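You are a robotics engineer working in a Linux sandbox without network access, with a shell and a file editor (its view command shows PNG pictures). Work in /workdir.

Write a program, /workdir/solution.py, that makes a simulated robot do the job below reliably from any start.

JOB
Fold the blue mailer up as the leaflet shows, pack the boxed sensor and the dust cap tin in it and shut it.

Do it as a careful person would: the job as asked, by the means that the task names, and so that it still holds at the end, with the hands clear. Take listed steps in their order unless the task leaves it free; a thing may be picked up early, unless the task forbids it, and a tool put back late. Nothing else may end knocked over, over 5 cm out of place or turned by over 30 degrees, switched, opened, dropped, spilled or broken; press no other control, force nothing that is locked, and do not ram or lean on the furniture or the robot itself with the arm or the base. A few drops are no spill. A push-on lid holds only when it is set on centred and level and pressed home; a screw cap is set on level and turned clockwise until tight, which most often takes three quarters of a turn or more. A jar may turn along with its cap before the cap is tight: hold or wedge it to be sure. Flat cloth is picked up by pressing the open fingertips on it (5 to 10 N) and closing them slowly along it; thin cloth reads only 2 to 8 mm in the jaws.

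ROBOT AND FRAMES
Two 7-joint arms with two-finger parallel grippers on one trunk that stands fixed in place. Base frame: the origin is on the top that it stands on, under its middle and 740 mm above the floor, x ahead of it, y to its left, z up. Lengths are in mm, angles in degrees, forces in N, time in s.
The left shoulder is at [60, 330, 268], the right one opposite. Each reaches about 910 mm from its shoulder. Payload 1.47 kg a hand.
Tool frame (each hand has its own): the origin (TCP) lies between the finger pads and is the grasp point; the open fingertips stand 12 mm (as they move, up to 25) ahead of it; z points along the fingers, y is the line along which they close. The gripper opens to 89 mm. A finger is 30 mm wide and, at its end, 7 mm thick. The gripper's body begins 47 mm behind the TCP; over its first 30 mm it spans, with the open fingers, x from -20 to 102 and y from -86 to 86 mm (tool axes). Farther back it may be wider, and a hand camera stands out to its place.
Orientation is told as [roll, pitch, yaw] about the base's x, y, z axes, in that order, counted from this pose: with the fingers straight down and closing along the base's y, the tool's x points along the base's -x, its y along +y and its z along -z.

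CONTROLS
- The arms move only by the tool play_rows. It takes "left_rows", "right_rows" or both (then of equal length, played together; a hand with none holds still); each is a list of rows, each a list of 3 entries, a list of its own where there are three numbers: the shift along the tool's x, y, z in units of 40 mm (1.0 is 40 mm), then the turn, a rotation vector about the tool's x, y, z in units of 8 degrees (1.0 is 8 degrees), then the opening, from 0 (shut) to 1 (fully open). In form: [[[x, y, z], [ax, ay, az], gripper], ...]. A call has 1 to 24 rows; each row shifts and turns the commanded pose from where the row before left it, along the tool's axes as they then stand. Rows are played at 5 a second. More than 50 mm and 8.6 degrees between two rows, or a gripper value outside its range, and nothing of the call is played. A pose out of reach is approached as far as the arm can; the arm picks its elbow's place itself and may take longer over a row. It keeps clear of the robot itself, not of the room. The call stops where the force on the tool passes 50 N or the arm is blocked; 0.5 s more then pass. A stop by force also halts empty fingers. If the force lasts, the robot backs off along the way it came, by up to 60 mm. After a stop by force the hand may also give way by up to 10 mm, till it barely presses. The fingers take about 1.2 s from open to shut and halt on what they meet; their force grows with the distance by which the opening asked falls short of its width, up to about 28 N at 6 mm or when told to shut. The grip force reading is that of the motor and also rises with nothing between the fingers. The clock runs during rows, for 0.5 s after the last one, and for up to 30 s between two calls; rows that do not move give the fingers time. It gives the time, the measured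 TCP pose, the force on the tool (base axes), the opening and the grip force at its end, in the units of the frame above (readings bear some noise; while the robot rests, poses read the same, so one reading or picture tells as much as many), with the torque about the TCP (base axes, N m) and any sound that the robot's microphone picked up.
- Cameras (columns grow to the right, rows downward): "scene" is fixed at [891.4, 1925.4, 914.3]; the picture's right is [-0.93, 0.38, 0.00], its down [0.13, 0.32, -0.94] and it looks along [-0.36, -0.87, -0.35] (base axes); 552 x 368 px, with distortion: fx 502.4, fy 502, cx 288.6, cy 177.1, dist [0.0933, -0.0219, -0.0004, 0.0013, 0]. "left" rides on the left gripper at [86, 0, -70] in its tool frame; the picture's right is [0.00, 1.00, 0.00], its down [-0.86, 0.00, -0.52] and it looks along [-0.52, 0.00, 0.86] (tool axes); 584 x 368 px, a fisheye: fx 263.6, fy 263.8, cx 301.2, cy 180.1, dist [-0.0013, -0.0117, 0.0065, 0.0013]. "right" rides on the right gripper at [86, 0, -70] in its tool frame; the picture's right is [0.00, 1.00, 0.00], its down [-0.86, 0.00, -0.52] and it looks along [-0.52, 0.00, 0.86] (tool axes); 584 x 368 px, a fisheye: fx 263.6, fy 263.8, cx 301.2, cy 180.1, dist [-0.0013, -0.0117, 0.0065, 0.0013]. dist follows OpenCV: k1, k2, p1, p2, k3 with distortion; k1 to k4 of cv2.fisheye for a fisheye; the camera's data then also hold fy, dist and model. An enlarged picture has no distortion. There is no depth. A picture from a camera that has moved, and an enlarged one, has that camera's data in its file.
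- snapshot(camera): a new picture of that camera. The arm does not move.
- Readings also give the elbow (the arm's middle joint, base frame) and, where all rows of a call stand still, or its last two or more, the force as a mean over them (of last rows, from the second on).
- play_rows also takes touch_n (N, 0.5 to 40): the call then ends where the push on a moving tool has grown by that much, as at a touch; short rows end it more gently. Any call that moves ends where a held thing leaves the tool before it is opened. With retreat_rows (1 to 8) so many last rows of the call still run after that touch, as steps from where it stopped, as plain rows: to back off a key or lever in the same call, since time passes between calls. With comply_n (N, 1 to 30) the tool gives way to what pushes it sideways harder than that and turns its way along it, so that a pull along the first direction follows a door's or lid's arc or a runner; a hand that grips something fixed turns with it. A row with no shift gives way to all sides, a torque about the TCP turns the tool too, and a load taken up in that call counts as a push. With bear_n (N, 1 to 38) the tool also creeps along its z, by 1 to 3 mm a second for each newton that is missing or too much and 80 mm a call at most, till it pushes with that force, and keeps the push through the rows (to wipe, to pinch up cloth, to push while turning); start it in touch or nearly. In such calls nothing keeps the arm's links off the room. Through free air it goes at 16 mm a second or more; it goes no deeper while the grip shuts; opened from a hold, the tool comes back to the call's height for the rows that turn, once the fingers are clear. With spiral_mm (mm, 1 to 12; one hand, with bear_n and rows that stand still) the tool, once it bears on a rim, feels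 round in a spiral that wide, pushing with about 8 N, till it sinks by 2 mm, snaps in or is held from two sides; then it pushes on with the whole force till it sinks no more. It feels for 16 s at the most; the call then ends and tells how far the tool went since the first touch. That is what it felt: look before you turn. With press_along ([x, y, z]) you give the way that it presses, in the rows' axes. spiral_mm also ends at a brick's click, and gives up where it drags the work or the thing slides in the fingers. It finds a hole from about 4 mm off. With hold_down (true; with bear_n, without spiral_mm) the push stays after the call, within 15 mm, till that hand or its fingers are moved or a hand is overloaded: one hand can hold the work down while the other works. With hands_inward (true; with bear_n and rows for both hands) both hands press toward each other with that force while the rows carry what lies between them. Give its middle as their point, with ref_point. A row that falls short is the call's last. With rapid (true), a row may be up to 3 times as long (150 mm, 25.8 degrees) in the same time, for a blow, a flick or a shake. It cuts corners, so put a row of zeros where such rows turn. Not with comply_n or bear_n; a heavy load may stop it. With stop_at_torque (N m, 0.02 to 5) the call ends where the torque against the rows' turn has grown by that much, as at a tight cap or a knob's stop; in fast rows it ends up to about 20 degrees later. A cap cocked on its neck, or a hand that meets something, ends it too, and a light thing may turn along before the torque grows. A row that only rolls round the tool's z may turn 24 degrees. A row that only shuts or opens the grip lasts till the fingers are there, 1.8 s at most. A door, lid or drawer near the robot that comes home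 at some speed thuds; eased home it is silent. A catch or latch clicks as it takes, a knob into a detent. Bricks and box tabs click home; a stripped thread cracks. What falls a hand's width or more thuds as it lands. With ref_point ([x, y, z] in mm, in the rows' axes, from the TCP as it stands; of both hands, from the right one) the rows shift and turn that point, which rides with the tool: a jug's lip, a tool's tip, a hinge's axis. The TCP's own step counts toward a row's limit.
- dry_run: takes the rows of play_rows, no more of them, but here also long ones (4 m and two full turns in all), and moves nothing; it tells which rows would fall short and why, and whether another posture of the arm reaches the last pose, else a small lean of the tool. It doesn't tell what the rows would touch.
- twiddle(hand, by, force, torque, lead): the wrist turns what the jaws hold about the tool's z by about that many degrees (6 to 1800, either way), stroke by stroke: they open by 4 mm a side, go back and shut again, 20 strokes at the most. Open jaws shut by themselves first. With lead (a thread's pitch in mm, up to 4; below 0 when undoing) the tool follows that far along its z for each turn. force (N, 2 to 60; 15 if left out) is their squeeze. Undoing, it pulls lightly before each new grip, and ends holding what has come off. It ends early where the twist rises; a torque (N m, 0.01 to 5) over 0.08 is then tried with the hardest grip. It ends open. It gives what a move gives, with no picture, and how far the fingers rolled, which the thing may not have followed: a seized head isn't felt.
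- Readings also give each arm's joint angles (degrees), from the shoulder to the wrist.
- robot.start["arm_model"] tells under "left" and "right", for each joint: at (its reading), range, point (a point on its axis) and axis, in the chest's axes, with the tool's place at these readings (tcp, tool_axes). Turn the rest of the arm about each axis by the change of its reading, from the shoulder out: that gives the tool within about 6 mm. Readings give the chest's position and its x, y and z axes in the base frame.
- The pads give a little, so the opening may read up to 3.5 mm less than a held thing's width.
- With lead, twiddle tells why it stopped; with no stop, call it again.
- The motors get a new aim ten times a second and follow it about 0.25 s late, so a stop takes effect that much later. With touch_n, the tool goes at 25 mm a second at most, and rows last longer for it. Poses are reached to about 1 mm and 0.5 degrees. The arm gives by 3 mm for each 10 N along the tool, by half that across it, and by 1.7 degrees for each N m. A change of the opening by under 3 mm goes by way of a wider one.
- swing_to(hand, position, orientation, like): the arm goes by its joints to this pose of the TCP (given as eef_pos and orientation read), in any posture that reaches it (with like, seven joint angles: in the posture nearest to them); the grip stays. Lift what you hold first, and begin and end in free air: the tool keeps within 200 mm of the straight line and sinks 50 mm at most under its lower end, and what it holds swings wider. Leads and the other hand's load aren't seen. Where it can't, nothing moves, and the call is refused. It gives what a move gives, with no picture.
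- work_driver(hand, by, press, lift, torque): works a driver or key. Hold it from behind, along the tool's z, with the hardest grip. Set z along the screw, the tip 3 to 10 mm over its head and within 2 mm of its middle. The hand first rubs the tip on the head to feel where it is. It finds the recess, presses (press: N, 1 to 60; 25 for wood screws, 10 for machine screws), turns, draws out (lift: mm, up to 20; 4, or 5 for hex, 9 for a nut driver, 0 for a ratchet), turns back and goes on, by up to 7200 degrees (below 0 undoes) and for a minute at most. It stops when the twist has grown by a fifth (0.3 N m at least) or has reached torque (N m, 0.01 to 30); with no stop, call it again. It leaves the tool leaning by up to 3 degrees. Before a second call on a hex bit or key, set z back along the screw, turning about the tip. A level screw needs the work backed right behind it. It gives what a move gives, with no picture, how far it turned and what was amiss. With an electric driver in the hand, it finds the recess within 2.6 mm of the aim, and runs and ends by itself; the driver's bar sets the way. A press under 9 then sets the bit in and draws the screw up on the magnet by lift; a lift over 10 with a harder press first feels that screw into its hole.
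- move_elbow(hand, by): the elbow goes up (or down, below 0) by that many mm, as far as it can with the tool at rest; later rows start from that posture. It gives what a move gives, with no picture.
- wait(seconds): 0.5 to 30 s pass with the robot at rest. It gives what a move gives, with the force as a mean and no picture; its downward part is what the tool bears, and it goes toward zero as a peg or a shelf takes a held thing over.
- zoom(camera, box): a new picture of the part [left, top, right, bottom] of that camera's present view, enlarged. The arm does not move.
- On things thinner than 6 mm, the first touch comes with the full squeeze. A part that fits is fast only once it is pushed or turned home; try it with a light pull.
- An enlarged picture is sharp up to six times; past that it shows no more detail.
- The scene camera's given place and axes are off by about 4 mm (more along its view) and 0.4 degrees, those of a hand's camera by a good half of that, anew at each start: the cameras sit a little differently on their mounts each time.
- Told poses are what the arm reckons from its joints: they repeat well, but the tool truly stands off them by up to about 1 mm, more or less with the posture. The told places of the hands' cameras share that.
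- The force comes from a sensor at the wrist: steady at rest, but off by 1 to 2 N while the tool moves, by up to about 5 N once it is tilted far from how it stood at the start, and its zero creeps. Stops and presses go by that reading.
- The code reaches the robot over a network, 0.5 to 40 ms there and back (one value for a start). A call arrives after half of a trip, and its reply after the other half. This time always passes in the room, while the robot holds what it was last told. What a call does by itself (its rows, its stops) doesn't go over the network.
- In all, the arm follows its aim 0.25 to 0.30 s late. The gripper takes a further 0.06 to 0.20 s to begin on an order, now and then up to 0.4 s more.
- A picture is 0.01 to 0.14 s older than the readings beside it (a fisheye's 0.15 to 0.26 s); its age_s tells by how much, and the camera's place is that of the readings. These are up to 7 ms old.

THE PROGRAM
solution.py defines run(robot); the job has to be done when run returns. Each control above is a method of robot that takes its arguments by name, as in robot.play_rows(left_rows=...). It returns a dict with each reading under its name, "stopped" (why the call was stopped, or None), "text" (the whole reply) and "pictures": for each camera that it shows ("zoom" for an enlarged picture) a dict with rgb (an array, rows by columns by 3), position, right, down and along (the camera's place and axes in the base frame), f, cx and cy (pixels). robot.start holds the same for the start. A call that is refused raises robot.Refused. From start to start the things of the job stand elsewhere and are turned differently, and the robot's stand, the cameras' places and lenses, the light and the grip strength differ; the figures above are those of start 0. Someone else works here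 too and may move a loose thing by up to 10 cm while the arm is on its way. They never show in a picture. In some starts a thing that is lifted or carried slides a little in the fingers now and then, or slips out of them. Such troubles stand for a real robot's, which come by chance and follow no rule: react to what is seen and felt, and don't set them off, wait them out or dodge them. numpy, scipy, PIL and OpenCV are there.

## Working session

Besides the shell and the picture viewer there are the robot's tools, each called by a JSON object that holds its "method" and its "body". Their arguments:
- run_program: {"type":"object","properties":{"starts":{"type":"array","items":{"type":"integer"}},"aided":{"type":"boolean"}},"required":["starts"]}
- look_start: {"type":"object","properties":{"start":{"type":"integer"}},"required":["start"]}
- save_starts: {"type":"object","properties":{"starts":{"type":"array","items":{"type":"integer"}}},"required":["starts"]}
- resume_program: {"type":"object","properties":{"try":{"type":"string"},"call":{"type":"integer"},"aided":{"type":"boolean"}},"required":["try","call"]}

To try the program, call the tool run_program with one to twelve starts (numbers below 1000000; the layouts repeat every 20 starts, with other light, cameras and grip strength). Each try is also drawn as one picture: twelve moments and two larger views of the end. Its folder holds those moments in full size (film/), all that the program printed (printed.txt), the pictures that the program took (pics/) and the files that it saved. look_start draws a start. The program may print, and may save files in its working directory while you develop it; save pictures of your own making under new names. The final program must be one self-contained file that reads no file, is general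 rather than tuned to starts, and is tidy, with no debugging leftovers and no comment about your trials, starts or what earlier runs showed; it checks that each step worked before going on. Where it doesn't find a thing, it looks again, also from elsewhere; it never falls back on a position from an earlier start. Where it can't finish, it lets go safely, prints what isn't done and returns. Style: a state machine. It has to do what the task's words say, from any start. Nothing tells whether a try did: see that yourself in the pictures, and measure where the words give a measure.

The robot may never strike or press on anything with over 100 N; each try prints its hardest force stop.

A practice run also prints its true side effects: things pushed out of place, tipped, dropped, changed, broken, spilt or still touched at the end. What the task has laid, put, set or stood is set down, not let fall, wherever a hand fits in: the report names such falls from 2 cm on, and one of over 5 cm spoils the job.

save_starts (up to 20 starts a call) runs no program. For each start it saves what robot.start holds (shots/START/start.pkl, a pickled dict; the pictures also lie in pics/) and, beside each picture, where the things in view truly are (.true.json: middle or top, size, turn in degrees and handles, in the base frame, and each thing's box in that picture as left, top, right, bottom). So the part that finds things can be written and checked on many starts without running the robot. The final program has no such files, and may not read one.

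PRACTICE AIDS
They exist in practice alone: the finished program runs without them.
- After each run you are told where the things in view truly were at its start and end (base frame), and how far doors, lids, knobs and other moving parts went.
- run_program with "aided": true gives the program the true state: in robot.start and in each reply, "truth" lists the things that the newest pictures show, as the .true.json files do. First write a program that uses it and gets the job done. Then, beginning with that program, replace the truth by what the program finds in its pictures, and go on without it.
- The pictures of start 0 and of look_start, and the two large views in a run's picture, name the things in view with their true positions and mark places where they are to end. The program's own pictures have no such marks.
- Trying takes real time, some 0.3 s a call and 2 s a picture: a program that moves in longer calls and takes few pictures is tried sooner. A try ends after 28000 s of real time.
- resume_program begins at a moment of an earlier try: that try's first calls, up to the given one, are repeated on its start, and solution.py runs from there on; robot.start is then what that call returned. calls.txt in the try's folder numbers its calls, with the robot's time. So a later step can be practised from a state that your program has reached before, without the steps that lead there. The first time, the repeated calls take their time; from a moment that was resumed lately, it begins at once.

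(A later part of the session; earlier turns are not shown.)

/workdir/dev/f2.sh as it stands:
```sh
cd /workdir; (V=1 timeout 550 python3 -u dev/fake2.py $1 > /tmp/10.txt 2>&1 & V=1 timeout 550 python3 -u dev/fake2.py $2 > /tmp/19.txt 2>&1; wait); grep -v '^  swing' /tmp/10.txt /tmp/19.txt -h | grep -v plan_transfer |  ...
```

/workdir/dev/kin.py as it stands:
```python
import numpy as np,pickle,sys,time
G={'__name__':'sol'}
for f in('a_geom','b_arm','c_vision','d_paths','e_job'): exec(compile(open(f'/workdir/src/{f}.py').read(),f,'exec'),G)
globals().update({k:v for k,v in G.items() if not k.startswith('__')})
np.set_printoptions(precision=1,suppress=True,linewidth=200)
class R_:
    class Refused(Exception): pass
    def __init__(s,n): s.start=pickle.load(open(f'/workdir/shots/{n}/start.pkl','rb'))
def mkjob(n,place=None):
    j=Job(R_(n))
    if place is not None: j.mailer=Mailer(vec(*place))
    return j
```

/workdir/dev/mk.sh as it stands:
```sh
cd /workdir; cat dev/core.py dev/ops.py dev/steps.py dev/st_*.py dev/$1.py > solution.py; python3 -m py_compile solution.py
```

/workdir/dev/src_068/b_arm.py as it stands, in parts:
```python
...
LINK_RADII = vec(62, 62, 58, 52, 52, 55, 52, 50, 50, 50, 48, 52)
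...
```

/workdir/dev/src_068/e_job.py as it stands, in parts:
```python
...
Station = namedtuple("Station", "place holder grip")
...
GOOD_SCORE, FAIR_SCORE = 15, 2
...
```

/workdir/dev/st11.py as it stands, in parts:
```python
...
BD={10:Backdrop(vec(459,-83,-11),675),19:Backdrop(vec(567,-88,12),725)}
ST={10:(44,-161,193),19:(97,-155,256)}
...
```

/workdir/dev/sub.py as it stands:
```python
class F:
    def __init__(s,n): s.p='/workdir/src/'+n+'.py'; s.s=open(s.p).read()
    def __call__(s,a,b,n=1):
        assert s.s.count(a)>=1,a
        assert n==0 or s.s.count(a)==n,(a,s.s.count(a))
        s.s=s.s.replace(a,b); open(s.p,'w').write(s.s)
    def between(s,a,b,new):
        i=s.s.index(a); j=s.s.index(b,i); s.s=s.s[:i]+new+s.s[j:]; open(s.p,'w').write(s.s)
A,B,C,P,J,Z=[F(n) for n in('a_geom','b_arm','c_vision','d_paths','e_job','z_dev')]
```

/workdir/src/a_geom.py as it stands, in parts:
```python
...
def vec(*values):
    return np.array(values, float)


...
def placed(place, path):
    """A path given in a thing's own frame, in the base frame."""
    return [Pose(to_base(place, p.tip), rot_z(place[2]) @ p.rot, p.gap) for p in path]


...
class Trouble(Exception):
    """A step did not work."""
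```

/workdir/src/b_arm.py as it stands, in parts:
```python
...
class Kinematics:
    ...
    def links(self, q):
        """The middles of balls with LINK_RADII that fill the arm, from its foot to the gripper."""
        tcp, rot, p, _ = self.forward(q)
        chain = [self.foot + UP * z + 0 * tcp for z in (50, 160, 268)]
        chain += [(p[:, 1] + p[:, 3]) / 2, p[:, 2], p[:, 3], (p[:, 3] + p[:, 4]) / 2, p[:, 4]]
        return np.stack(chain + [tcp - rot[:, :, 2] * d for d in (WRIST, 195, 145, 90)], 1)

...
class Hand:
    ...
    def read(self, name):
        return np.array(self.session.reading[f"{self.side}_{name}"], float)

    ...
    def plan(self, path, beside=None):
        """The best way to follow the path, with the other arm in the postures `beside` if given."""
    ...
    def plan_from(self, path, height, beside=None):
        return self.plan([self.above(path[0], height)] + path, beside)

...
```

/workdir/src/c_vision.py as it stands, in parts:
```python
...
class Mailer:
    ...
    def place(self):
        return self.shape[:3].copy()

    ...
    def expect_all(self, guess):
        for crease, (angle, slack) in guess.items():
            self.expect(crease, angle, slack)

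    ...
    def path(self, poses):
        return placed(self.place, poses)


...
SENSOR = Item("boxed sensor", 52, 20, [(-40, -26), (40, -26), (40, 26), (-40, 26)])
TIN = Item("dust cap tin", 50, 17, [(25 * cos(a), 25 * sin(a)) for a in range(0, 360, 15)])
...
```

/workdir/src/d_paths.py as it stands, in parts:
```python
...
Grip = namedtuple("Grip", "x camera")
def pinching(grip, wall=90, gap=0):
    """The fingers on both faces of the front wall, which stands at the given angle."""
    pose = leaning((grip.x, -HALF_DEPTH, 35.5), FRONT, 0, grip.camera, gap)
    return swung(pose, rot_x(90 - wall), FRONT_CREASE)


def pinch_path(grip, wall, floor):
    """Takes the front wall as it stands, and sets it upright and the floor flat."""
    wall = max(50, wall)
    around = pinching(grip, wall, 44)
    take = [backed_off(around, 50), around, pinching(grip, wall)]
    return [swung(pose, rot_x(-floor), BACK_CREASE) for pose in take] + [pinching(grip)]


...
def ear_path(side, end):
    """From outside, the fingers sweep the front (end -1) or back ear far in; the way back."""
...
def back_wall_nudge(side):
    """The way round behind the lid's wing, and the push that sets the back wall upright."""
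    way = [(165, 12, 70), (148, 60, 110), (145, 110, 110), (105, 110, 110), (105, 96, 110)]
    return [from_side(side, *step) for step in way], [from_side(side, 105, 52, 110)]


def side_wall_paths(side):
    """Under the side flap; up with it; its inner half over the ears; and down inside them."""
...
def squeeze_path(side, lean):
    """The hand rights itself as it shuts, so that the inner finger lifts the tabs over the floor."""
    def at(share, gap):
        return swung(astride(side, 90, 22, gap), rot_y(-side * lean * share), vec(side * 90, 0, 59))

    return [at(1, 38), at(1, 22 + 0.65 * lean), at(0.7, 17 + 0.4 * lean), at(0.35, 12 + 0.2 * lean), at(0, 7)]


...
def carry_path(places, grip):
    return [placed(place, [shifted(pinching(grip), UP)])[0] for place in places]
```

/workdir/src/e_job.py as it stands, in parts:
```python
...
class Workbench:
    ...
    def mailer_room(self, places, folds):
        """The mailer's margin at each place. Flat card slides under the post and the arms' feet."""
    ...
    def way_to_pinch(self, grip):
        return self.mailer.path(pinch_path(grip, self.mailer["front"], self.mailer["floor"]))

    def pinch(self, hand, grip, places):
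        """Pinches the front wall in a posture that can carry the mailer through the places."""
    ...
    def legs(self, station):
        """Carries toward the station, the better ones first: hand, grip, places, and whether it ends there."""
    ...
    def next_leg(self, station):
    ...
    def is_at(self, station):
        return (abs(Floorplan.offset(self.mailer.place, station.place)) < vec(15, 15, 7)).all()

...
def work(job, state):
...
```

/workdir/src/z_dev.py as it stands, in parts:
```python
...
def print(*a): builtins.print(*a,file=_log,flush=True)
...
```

```bash
cd /workdir; cat > /tmp/e12.py <<'E'
exec(open('/workdir/dev/sub.py').read())
J('''        score, postures = self.mailer_room(place[None], task.folds)[0], []
''','''        score, posture = self.mailer_room(place[None], task.folds)[0], None
''')
J('''            beside = None if hand is holder else np.array(postures)
''','''            beside = None if hand is holder else posture
''')
J('''            postures.append(plan.postures[-1])
''','''            posture = plan.postures[-1:]
''')
J('''    def pinch(self, hand, grip, places):
        """Pinches the front wall in a posture that can carry the mailer through the places."""''','''    def pinch(self, hand, grip, later):
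        """Pinches the front wall in a posture that can go on along the later path."""''')
J('''+ path + carry_path(places, grip))
            before''','''+ path + later)
            before''')
J.between('    def next_leg(self, station):','    def is_at(self, station):','''    def next_leg(self, station, bend):
        best = (FAIR_SCORE, None)
        for hand, grip, places, last in self.legs(station):
            later = carry_path(places, grip) + placed(places[-1], [pinching(grip, bend if last else 90)])
            score = hand.plan_from(self.way_to_pinch(grip) + later, self.clear_height).score
            best = max(best, (score, (hand, grip, places, later, last)), key=first)
            if best[0] > 3 * FAIR_SCORE:
                break
        if best[1] is None:
            raise Trouble("neither hand can carry the mailer from where it is")
        return best[1]

''')
J('''            hand, grip, places, last = self.next_leg(station)
            self.pinch(hand, grip, places)''','''            hand, grip, places, later, last = self.next_leg(station, task.bend)
            self.pinch(hand, grip, later)''')
E
python3 /tmp/e12.py; bash dev/f2.sh 10 19 | grep -v drag
```

```text
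#### start 10
== find the things t 54 cpu 0.8 [  44. -161. -167.]
== make room t 143 cpu 20.5 [  44. -161. -167.]
    seek_station ('front wall', Station(place=([280., 280.,   0.]), holder='left', grip=Grip(x=0, camera=1)), 24)
== raise the front wall t 415 cpu 38.9 [  62.7 -183.8 -246.2]
    seek_station ('set', Station(place=([160.,  80., 135.]), holder='left', grip=Grip(x=-40, camera=-1)), 22)
    carry ('left', (45, -1), 11, ([ 108.9,   20. , -268.3]))
    carry ('left', (-40, -1), 4, ([ 160.,   80., -225.]))
== set the front wall t 466 cpu 11.1 [ 160.   80. -225.]
    seek_station ('back wall', Station(place=([305., 350., 324.]), holder='right', grip=Grip(x=55, camera=-1)), 11)
    carry ('left', (-45, -1), 10, ([ 257.8,  277.8, -345. ]))
    carry ('right', (55, -1), 4, ([ 305.,  350., -396.]))
== raise the back wall t 582 cpu 17.8 [ 305.  350. -396.]
   at ['fold_ears:796', 'bring_to:441', 'station:314', 'f:76', 'seek_station:336']
Could not fold the left ears: there is no room for this step.
  WARN call 461 t 584 left {'ik': -1} ['withdraw']
   at ['fold_ears:796', 'bring_to:441', 'station:314', 'f:76', 'seek_station:336']
Could not fold the left ears: there is no room for this step.
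  WARN call 464 t 588 left {'ik': -1} ['withdraw', 'grip']
  WARN call 465 t 589 left {'ik': -1} ['withdraw']
Not done: fold the left ears, lock the left wall, fold the right ears, lock the right wall, pack the sensor, pack the tin, fold the right wing, fold the tuck flap, fold the left wing, check the flaps,
t 592 calls 468 swings 20 warns 3 cpu 153
#### start 19
== find the things t 51 cpu 0.7 [  97. -155. -104.]
== make room t 93 cpu 0.8 [  97. -155. -104.]
    seek_station ('front wall', Station(place=([240., 100.,  30.]), holder='left', grip=Grip(x=0, camera=1)), 23)
== raise the front wall t 477 cpu 36.5 [239.1 100.5  21.3]
    seek_station ('set', Station(place=([240.,  40., 135.]), holder='left', grip=Grip(x=40, camera=-1)), 24)
    carry ('left', (40, -1), 8, ([240.,  40., 135.]))
== set the front wall t 516 cpu 8.4 [240.  40. 135.]
    seek_station ('back wall', Station(place=([320., 340., 315.]), holder='right', grip=Grip(x=55, camera=-1)), 15)
    carry ('right', (45, 1), 15, ([320., 340., -45.]))
    carry ('right', (55, -1), 1, ([320., 340., -45.]))
== raise the back wall t 642 cpu 14.0 [320. 340. -45.]
   at ['fold_ears:796', 'bring_to:441', 'station:314', 'f:76', 'seek_station:336']
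Could not fold the left ears: there is no room for this step.
  WARN call 531 t 644 left {'ik': -1} ['withdraw']
   at ['fold_ears:796', 'bring_to:441', 'station:314', 'f:76', 'seek_station:336']
Could not fold the left ears: there is no room for this step.
  WARN call 534 t 648 left {'ik': -1} ['withdraw', 'grip']
  WARN call 535 t 649 left {'ik': -1} ['withdraw']
Not done: fold the left ears, lock the left wall, fold the right ears, lock the right wall, pack the sensor, pack the tin, fold the right wing, fold the tuck flap, fold the left wing, check the flaps,
t 651 calls 538 swings 9 warns 3 cpu 126
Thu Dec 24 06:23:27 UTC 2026
```

```bash
cd /workdir; cat > /tmp/t.py <<'E'
exec(open('/workdir/dev/st11.py').read().split("if __name__")[0])
j=mkjob(10,ST[10]); j.items={SENSOR.name:vec(252,-356,0),TIN.name:vec(324,-388,0)}
j.mailer.expect_all({'front':(85,0),'back':(88,0)})
def show(task,st,s):
    holder=getattr(j,st.holder); w=holder.other
    pp=holder.plan_from(placed(st.place,pinch_path(st.grip,85,0)),j.clear_height); b=pp.postures[-1:]
    parts={'ear1':sum(ear_path(s,1),[]),'ear2':sum(ear_path(s,-1),[]),'nudge':back_wall_nudge(s)[0],'wall':sum(side_wall_paths(s),[]),'sq16':squeeze_path(s,16),'sq8':squeeze_path(s,8),'all':task.work[0][0]}
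    print(st.place,round(pp.score),b.round(),{k:(round(w.plan_from(placed(st.place,p),j.clear_height).score),round(w.plan_from(placed(st.place,p),j.clear_height,b).score)) for k,p in parts.items()})
for s in(-1,1): show(SIDE_TASKS[s],SIDE_TASKS[s].usual,s)
for h in j.hands: h.backdrop=BD[10]
for p in((310,220,270),(300,240,255),(280,180,255),(320,260,255),(320,260,285),(330,300,270)): show(SIDE_TASKS[-1],Station(vec(*p),'right',Grip(55,1)),-1)
for p in((300,240,90),(280,160,75),(300,220,75)): show(SIDE_TASKS[1],Station(vec(*p),'right',Grip(-55,-1)),1)
E
python3 /tmp/t.py
```

```text
[260.  30. 110.] 24 [[ 15.  -9.  31. 158.   9.  30. 148.]] {'ear1': (25, 25), 'ear2': (25, 25), 'nudge': (12, 12), 'wall': (24, 13), 'sq16': (25, -99), 'sq8': (25, -99), 'all': (8, -99)}
[260. -30.  70.] 24 [[ 15.  -9.  31. 158.   9.  30. 148.]] {'ear1': (25, 25), 'ear2': (25, 25), 'nudge': (12, 12), 'wall': (24, 13), 'sq16': (25, -99), 'sq8': (25, -99), 'all': (8, -99)}
[310. 220. 270.] 16 [[100.  30. -34. 113.  23.  45. 142.]] {'ear1': (25, 25), 'ear2': (25, 25), 'nudge': (25, 25), 'wall': (20, -10), 'sq16': (21, -99), 'sq8': (22, -99), 'all': (8, -99)}
[300. 240. 255.] -3 [[ 94.  32. -25. 106.  18.  46. 165.]] {'ear1': (6, 6), 'ear2': (25, 25), 'nudge': (25, 25), 'wall': (24, -7), 'sq16': (14, -99), 'sq8': (19, -99), 'all': (1, -99)}Traceback (most recent call last):
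  File "/tmp/t.py", line 11, in <module>
    for p in((310,220,270),(300,240,255),(280,180,255),(320,260,255),(320,260,285),(330,300,270)): show(SIDE_TASKS[-1],Station(vec(*p),'right',Grip(55,1)),-1)
                                                                                                   ~~~~^^^^^^^^^^^^^^^^^^^^^^^^^^^^^^^^^^^^^^^^^^^^^^^^^^^^^^^
  File "/tmp/t.py", line 6, in show
    pp=holder.plan_from(placed(st.place,pinch_path(st.grip,85,0)),j.clear_height); b=pp.postures[-1:]
                                                                                     ~~~~~~~~~~~^^^^^
TypeError: 'NoneType' object is not subscriptable
```

```bash
cd /workdir; cat > /tmp/e13.py <<'E'
exec(open('/workdir/dev/sub.py').read())
J('''
    work += squeeze_path(side, 16)''','')
J(''' + squeeze_path(side, 12)))''','))')
E
python3 /tmp/e13.py; bash dev/f2.sh 10 19 | grep -v drag
```

```text
#### start 10
== find the things t 54 cpu 0.9 [  44. -161. -167.]
== make room t 143 cpu 20.5 [  44. -161. -167.]
    seek_station ('front wall', Station(place=([280., 280.,   0.]), holder='left', grip=Grip(x=0, camera=1)), 24)
== raise the front wall t 415 cpu 39.6 [  62.7 -183.8 -246.2]
    seek_station ('set', Station(place=([160.,  80., 135.]), holder='left', grip=Grip(x=-40, camera=-1)), 22)
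    carry ('left', (45, -1), 11, ([ 108.9,   20. , -268.3]))
    carry ('left', (-40, -1), 4, ([ 160.,   80., -225.]))
== set the front wall t 466 cpu 11.4 [ 160.   80. -225.]
    seek_station ('back wall', Station(place=([305., 350., 324.]), holder='right', grip=Grip(x=55, camera=-1)), 11)
    carry ('left', (-45, -1), 10, ([ 257.8,  277.8, -345. ]))
    carry ('right', (55, -1), 4, ([ 305.,  350., -396.]))
== raise the back wall t 582 cpu 17.6 [ 305.  350. -396.]
   at ['fold_ears:795', 'bring_to:440', 'station:313', 'f:76', 'seek_station:335']
Could not fold the left ears: there is no room for this step.
  WARN call 461 t 584 left {'ik': -1} ['withdraw']
   at ['fold_ears:795', 'bring_to:440', 'station:313', 'f:76', 'seek_station:335']
Could not fold the left ears: there is no room for this step.
  WARN call 464 t 588 left {'ik': -1} ['withdraw', 'grip']
  WARN call 465 t 589 left {'ik': -1} ['withdraw']
Not done: fold the left ears, lock the left wall, fold the right ears, lock the right wall, pack the sensor, pack the tin, fold the right wing, fold the tuck flap, fold the left wing, check the flaps,
t 592 calls 468 swings 20 warns 3 cpu 121
#### start 19
== find the things t 51 cpu 0.7 [  97. -155. -104.]
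== make room t 93 cpu 0.9 [  97. -155. -104.]
    seek_station ('front wall', Station(place=([240., 100.,  30.]), holder='left', grip=Grip(x=0, camera=1)), 23)
== raise the front wall t 477 cpu 36.1 [239.1 100.5  21.3]
    seek_station ('set', Station(place=([240.,  40., 135.]), holder='left', grip=Grip(x=40, camera=-1)), 24)
    carry ('left', (40, -1), 8, ([240.,  40., 135.]))
== set the front wall t 516 cpu 8.5 [240.  40. 135.]
    seek_station ('back wall', Station(place=([320., 340., 315.]), holder='right', grip=Grip(x=55, camera=-1)), 15)
    carry ('right', (45, 1), 15, ([320., 340., -45.]))
    carry ('right', (55, -1), 1, ([320., 340., -45.]))
== raise the back wall t 642 cpu 14.7 [320. 340. -45.]
   at ['fold_ears:795', 'bring_to:440', 'station:313', 'f:76', 'seek_station:335']
Could not fold the left ears: there is no room for this step.
  WARN call 531 t 644 left {'ik': -1} ['withdraw']
   at ['fold_ears:795', 'bring_to:440', 'station:313', 'f:76', 'seek_station:335']
Could not fold the left ears: there is no room for this step.
  WARN call 534 t 648 left {'ik': -1} ['withdraw', 'grip']
  WARN call 535 t 649 left {'ik': -1} ['withdraw']
Not done: fold the left ears, lock the left wall, fold the right ears, lock the right wall, pack the sensor, pack the tin, fold the right wing, fold the tuck flap, fold the left wing, check the flaps,
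t 651 calls 538 swings 9 warns 3 cpu 128
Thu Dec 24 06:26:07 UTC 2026
```

```bash
cd /workdir; cat > /tmp/t.py <<'E'
exec(open('/workdir/dev/st11.py').read().split("if __name__")[0])
j=mkjob(10,ST[10]); j.items={SENSOR.name:vec(252,-356,0),TIN.name:vec(324,-388,0)}
j.mailer.expect_all({'front':(85,0),'back':(88,0)})
for h in j.hands: h.backdrop=BD[10]
for p in((310,220,270),(320,260,285),(330,300,270)):
    st=Station(vec(*p),'right',Grip(55,1)); holder=j.right; w=j.left
    pp=holder.plan_from(placed(st.place,pinch_path(st.grip,85,0)),j.clear_height)
    if pp.postures is None: print(p,'no pinch'); continue
    b=pp.postures[-1:]
    pl=w.plan_from(placed(st.place,sum(side_wall_paths(-1),[])),j.clear_height); L=w.arm.links(pl.postures); O=holder.arm.links(b)[0]
    d=np.linalg.norm(L[:,:-2,None]-O,axis=-1)-LINK_RADII[:-2,None]-LINK_RADII; k=np.unravel_index(d.argmin(),d.shape)
    print(p,pp.score,pl.score,d.min(),k,len(L),L[k[0],k[1]],O[k[2]],pl.postures[k[0]]); print(O[4:].round().tolist(),L[k[0],4:].round().tolist())
E
python3 /tmp/t.py
```

```text
(310, 220, 270) 16.263623646610704 19.830624808791747 -12.211641061331221 (np.int64(20), np.int64(7), np.int64(8)) 21 [246.4 251.9 299. ] [256.4 165.  306.7] [-48.6 -45.4  70.6 167.4  60.2  50.7 146.8]
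[[34.0, -187.0, 522.0], [57.0, -144.0, 501.0], [134.0, -20.0, 404.0], [210.0, 105.0, 306.0], [256.0, 165.0, 307.0], [256.0, 165.0, 255.0], [256.0, 165.0, 205.0], [256.0, 165.0, 150.0]] [[-78.0, 173.0, 474.0], [-33.0, 150.0, 486.0], [107.0, 201.0, 393.0], [246.0, 252.0, 299.0], [310.0, 293.0, 299.0], [310.0, 293.0, 247.0], [310.0, 293.0, 197.0], [310.0, 293.0, 142.0]]
(320, 260, 285) 24.0732767090617 16.483460958743642 -8.604228074173477 (np.int64(20), np.int64(7), np.int64(8)) 21 [247.4 277.1 299. ] [282.5 193.  306.7] [-57.7 -55.2  73.  168.8  66.2  59.2 149.8]
[[128.0, -196.0, 520.0], [145.0, -154.0, 493.0], [200.0, -16.0, 400.0], [255.0, 122.0, 306.0], [282.0, 193.0, 307.0], [282.0, 193.0, 255.0], [282.0, 193.0, 205.0], [282.0, 193.0, 150.0]] [[-69.0, 127.0, 435.0], [-22.0, 107.0, 448.0], [113.0, 192.0, 373.0], [247.0, 277.0, 299.0], [301.0, 331.0, 299.0], [301.0, 331.0, 247.0], [301.0, 331.0, 197.0], [301.0, 331.0, 142.0]]
(330, 300, 270) 6.381608341058463 24.43443754057647 -9.400079999912109 (np.int64(19), np.int64(7), np.int64(8)) 21 [264.4 334.7 311. ] [276.4 245.  306.7] [-46.3 -25.   44.1 166.5  30.1  35.8 149.8]
[[137.0, -163.0, 496.0], [150.0, -124.0, 463.0], [201.0, 24.0, 385.0], [253.0, 173.0, 306.0], [276.0, 245.0, 307.0], [276.0, 245.0, 255.0], [276.0, 245.0, 205.0], [276.0, 245.0, 150.0]] [[-25.0, 241.0, 534.0], [25.0, 240.0, 550.0], [145.0, 287.0, 430.0], [264.0, 335.0, 311.0], [330.0, 373.0, 311.0], [330.0, 373.0, 259.0], [330.0, 373.0, 209.0], [330.0, 373.0, 154.0]]
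```

```bash
cd /workdir && ls -la src dev | head -120 && wc -l src/* && cat src/mk.sh
```

```text
dev:
total 364
drwxr-xr-x 3 agent agent  4096 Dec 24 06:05 .
drwxr-xr-x 9 agent agent  4096 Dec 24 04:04 ..
-rw-r--r-- 1 agent agent   257 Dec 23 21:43 brief.sh
-rw-r--r-- 1 agent agent   808 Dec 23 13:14 cam.py
-rw-r--r-- 1 agent agent 12343 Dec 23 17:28 core.py
-rw-r--r-- 1 agent agent   974 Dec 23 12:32 e1.py
-rw-r--r-- 1 agent agent   479 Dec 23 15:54 e10.py
-rw-r--r-- 1 agent agent  1462 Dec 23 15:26 e11.py
-rw-r--r-- 1 agent agent   146 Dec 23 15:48 e12.py
-rw-r--r-- 1 agent agent  1216 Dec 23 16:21 e13.py
-rw-r--r-- 1 agent agent   344 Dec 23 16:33 e14.py
-rw-r--r-- 1 agent agent   762 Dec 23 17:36 e15.py
-rw-r--r-- 1 agent agent   418 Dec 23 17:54 e16.py
-rw-r--r-- 1 agent agent   737 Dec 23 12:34 e2.py
-rw-r--r-- 1 agent agent  1629 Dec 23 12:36 e3.py
-rw-r--r-- 1 agent agent  1483 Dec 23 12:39 e4.py
-rw-r--r-- 1 agent agent   981 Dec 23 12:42 e5.py
-rw-r--r-- 1 agent agent  1624 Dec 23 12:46 e6.py
-rw-r--r-- 1 agent agent  2246 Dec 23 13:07 e7.py
-rw-r--r-- 1 agent agent  3259 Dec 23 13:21 e8.py
-rw-r--r-- 1 agent agent  1249 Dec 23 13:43 e9.py
-rw-r--r-- 1 agent agent   264 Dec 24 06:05 f2.sh
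-rw-r--r-- 1 agent agent  3136 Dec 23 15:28 fake.py
-rw-r--r-- 1 agent agent  7051 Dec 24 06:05 fake2.py
-rw-r--r-- 1 agent agent 90523 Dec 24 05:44 final_068.py
-rw-r--r-- 1 agent agent   591 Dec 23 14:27 g1.py
-rw-r--r-- 1 agent agent  1713 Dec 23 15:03 g2.py
-rw-r--r-- 1 agent agent  1189 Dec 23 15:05 g3.py
-rw-r--r-- 1 agent agent  7794 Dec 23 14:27 geo.py
-rw-r--r-- 1 agent agent  1411 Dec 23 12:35 gripview.py
-rw-r--r-- 1 agent agent   549 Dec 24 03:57 kin.py
-rw-r--r-- 1 agent agent  2905 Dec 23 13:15 kin0.py
-rw-r--r-- 1 agent agent   455 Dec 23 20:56 ld.py
-rw-r--r-- 1 agent agent   707 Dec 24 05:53 lf.py
-rw-r--r-- 1 agent agent  4198 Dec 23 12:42 lib0.py
-rwxr-xr-x 1 agent agent   108 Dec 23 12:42 log.sh
-rw-r--r-- 1 agent agent   124 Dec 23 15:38 mk.sh
-rw-r--r-- 1 agent agent   323 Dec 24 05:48 mont.py
-rw-r--r-- 1 agent agent  3451 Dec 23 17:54 ops.py
-rw-r--r-- 1 agent agent   813 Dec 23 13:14 ortho_all.py
-rw-r--r-- 1 agent agent   892 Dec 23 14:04 outline.py
-rw-r--r-- 1 agent agent   589 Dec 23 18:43 ov.py
-rw-r--r-- 1 agent agent  1255 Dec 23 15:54 s1.py
-rw-r--r-- 1 agent agent  1120 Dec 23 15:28 s2.py
-rw-r--r-- 1 agent agent  1059 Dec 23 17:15 s3.py
-rw-r--r-- 1 agent agent   486 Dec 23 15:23 scan.py
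drwxr-xr-x 2 agent agent  4096 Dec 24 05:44 src_068
-rw-r--r-- 1 agent agent  2946 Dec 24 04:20 st10.py
-rw-r--r-- 1 agent agent  4164 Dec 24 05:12 st10b.py
-rw-r--r-- 1 agent agent  1228 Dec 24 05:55 st11.py
-rw-r--r-- 1 agent agent  1797 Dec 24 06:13 st12.py
-rw-r--r-- 1 agent agent  1905 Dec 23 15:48 st_back.py
-rw-r--r-- 1 agent agent  2331 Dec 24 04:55 st_hold.py
-rw-r--r-- 1 agent agent   644 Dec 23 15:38 st_items.py
-rw-r--r-- 1 agent agent  2476 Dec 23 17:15 st_lid.py
-rw-r--r-- 1 agent agent  1204 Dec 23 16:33 st_side.py
-rw-r--r-- 1 agent agent  3799 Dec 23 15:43 steps.py
-rw-r--r-- 1 agent agent   458 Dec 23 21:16 sub.py
-rw-r--r-- 1 agent agent  7739 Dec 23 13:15 t.py
-rw-r--r-- 1 agent agent   725 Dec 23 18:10 vt.py
-rw-r--r-- 1 agent agent   691 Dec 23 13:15 ws.py

src:
total 144
drwxr-xr-x 2 agent agent  4096 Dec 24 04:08 .
drwxr-xr-x 9 agent agent  4096 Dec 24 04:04 ..
-rw-r--r-- 1 agent agent  4575 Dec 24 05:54 a_geom.py
-rw-r--r-- 1 agent agent 18951 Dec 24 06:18 b_arm.py
-rw-r--r-- 1 agent agent 17589 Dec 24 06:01 c_vision.py
-rw-r--r-- 1 agent agent 14453 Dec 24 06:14 d_paths.py
-rw-r--r-- 1 agent agent 52433 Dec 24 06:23 e_job.py
-rwxr-xr-x 1 agent agent   417 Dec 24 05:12 mk.sh
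-rw-r--r-- 1 agent agent  1565 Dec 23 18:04 x1.py
-rw-r--r-- 1 agent agent  9135 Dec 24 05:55 z_dev.py
   167 src/a_geom.py
   363 src/b_arm.py
   375 src/c_vision.py
   312 src/d_paths.py
  1057 src/e_job.py
     6 src/mk.sh
    24 src/x1.py
   115 src/z_dev.py
  2419 total
#!/bin/bash
# usage: mk.sh [final | 'python settings']
cd /workdir/src
if [ "$1" = final ]; then cat a_geom.py b_arm.py c_vision.py d_paths.py e_job.py > ../solution.py
else (cat a_geom.py b_arm.py c_vision.py d_paths.py e_job.py; echo "VERBOSE=0; PEEK=(); FAKE=0; RESUME=None; STOP_AT=(); SPLIT=(); WATCH=(); JOINTS=(); INJECT={}; ${1:-pass}"; cat z_dev.py) > ../solution.py; fi
python3 -m py_compile ../solution.py
```

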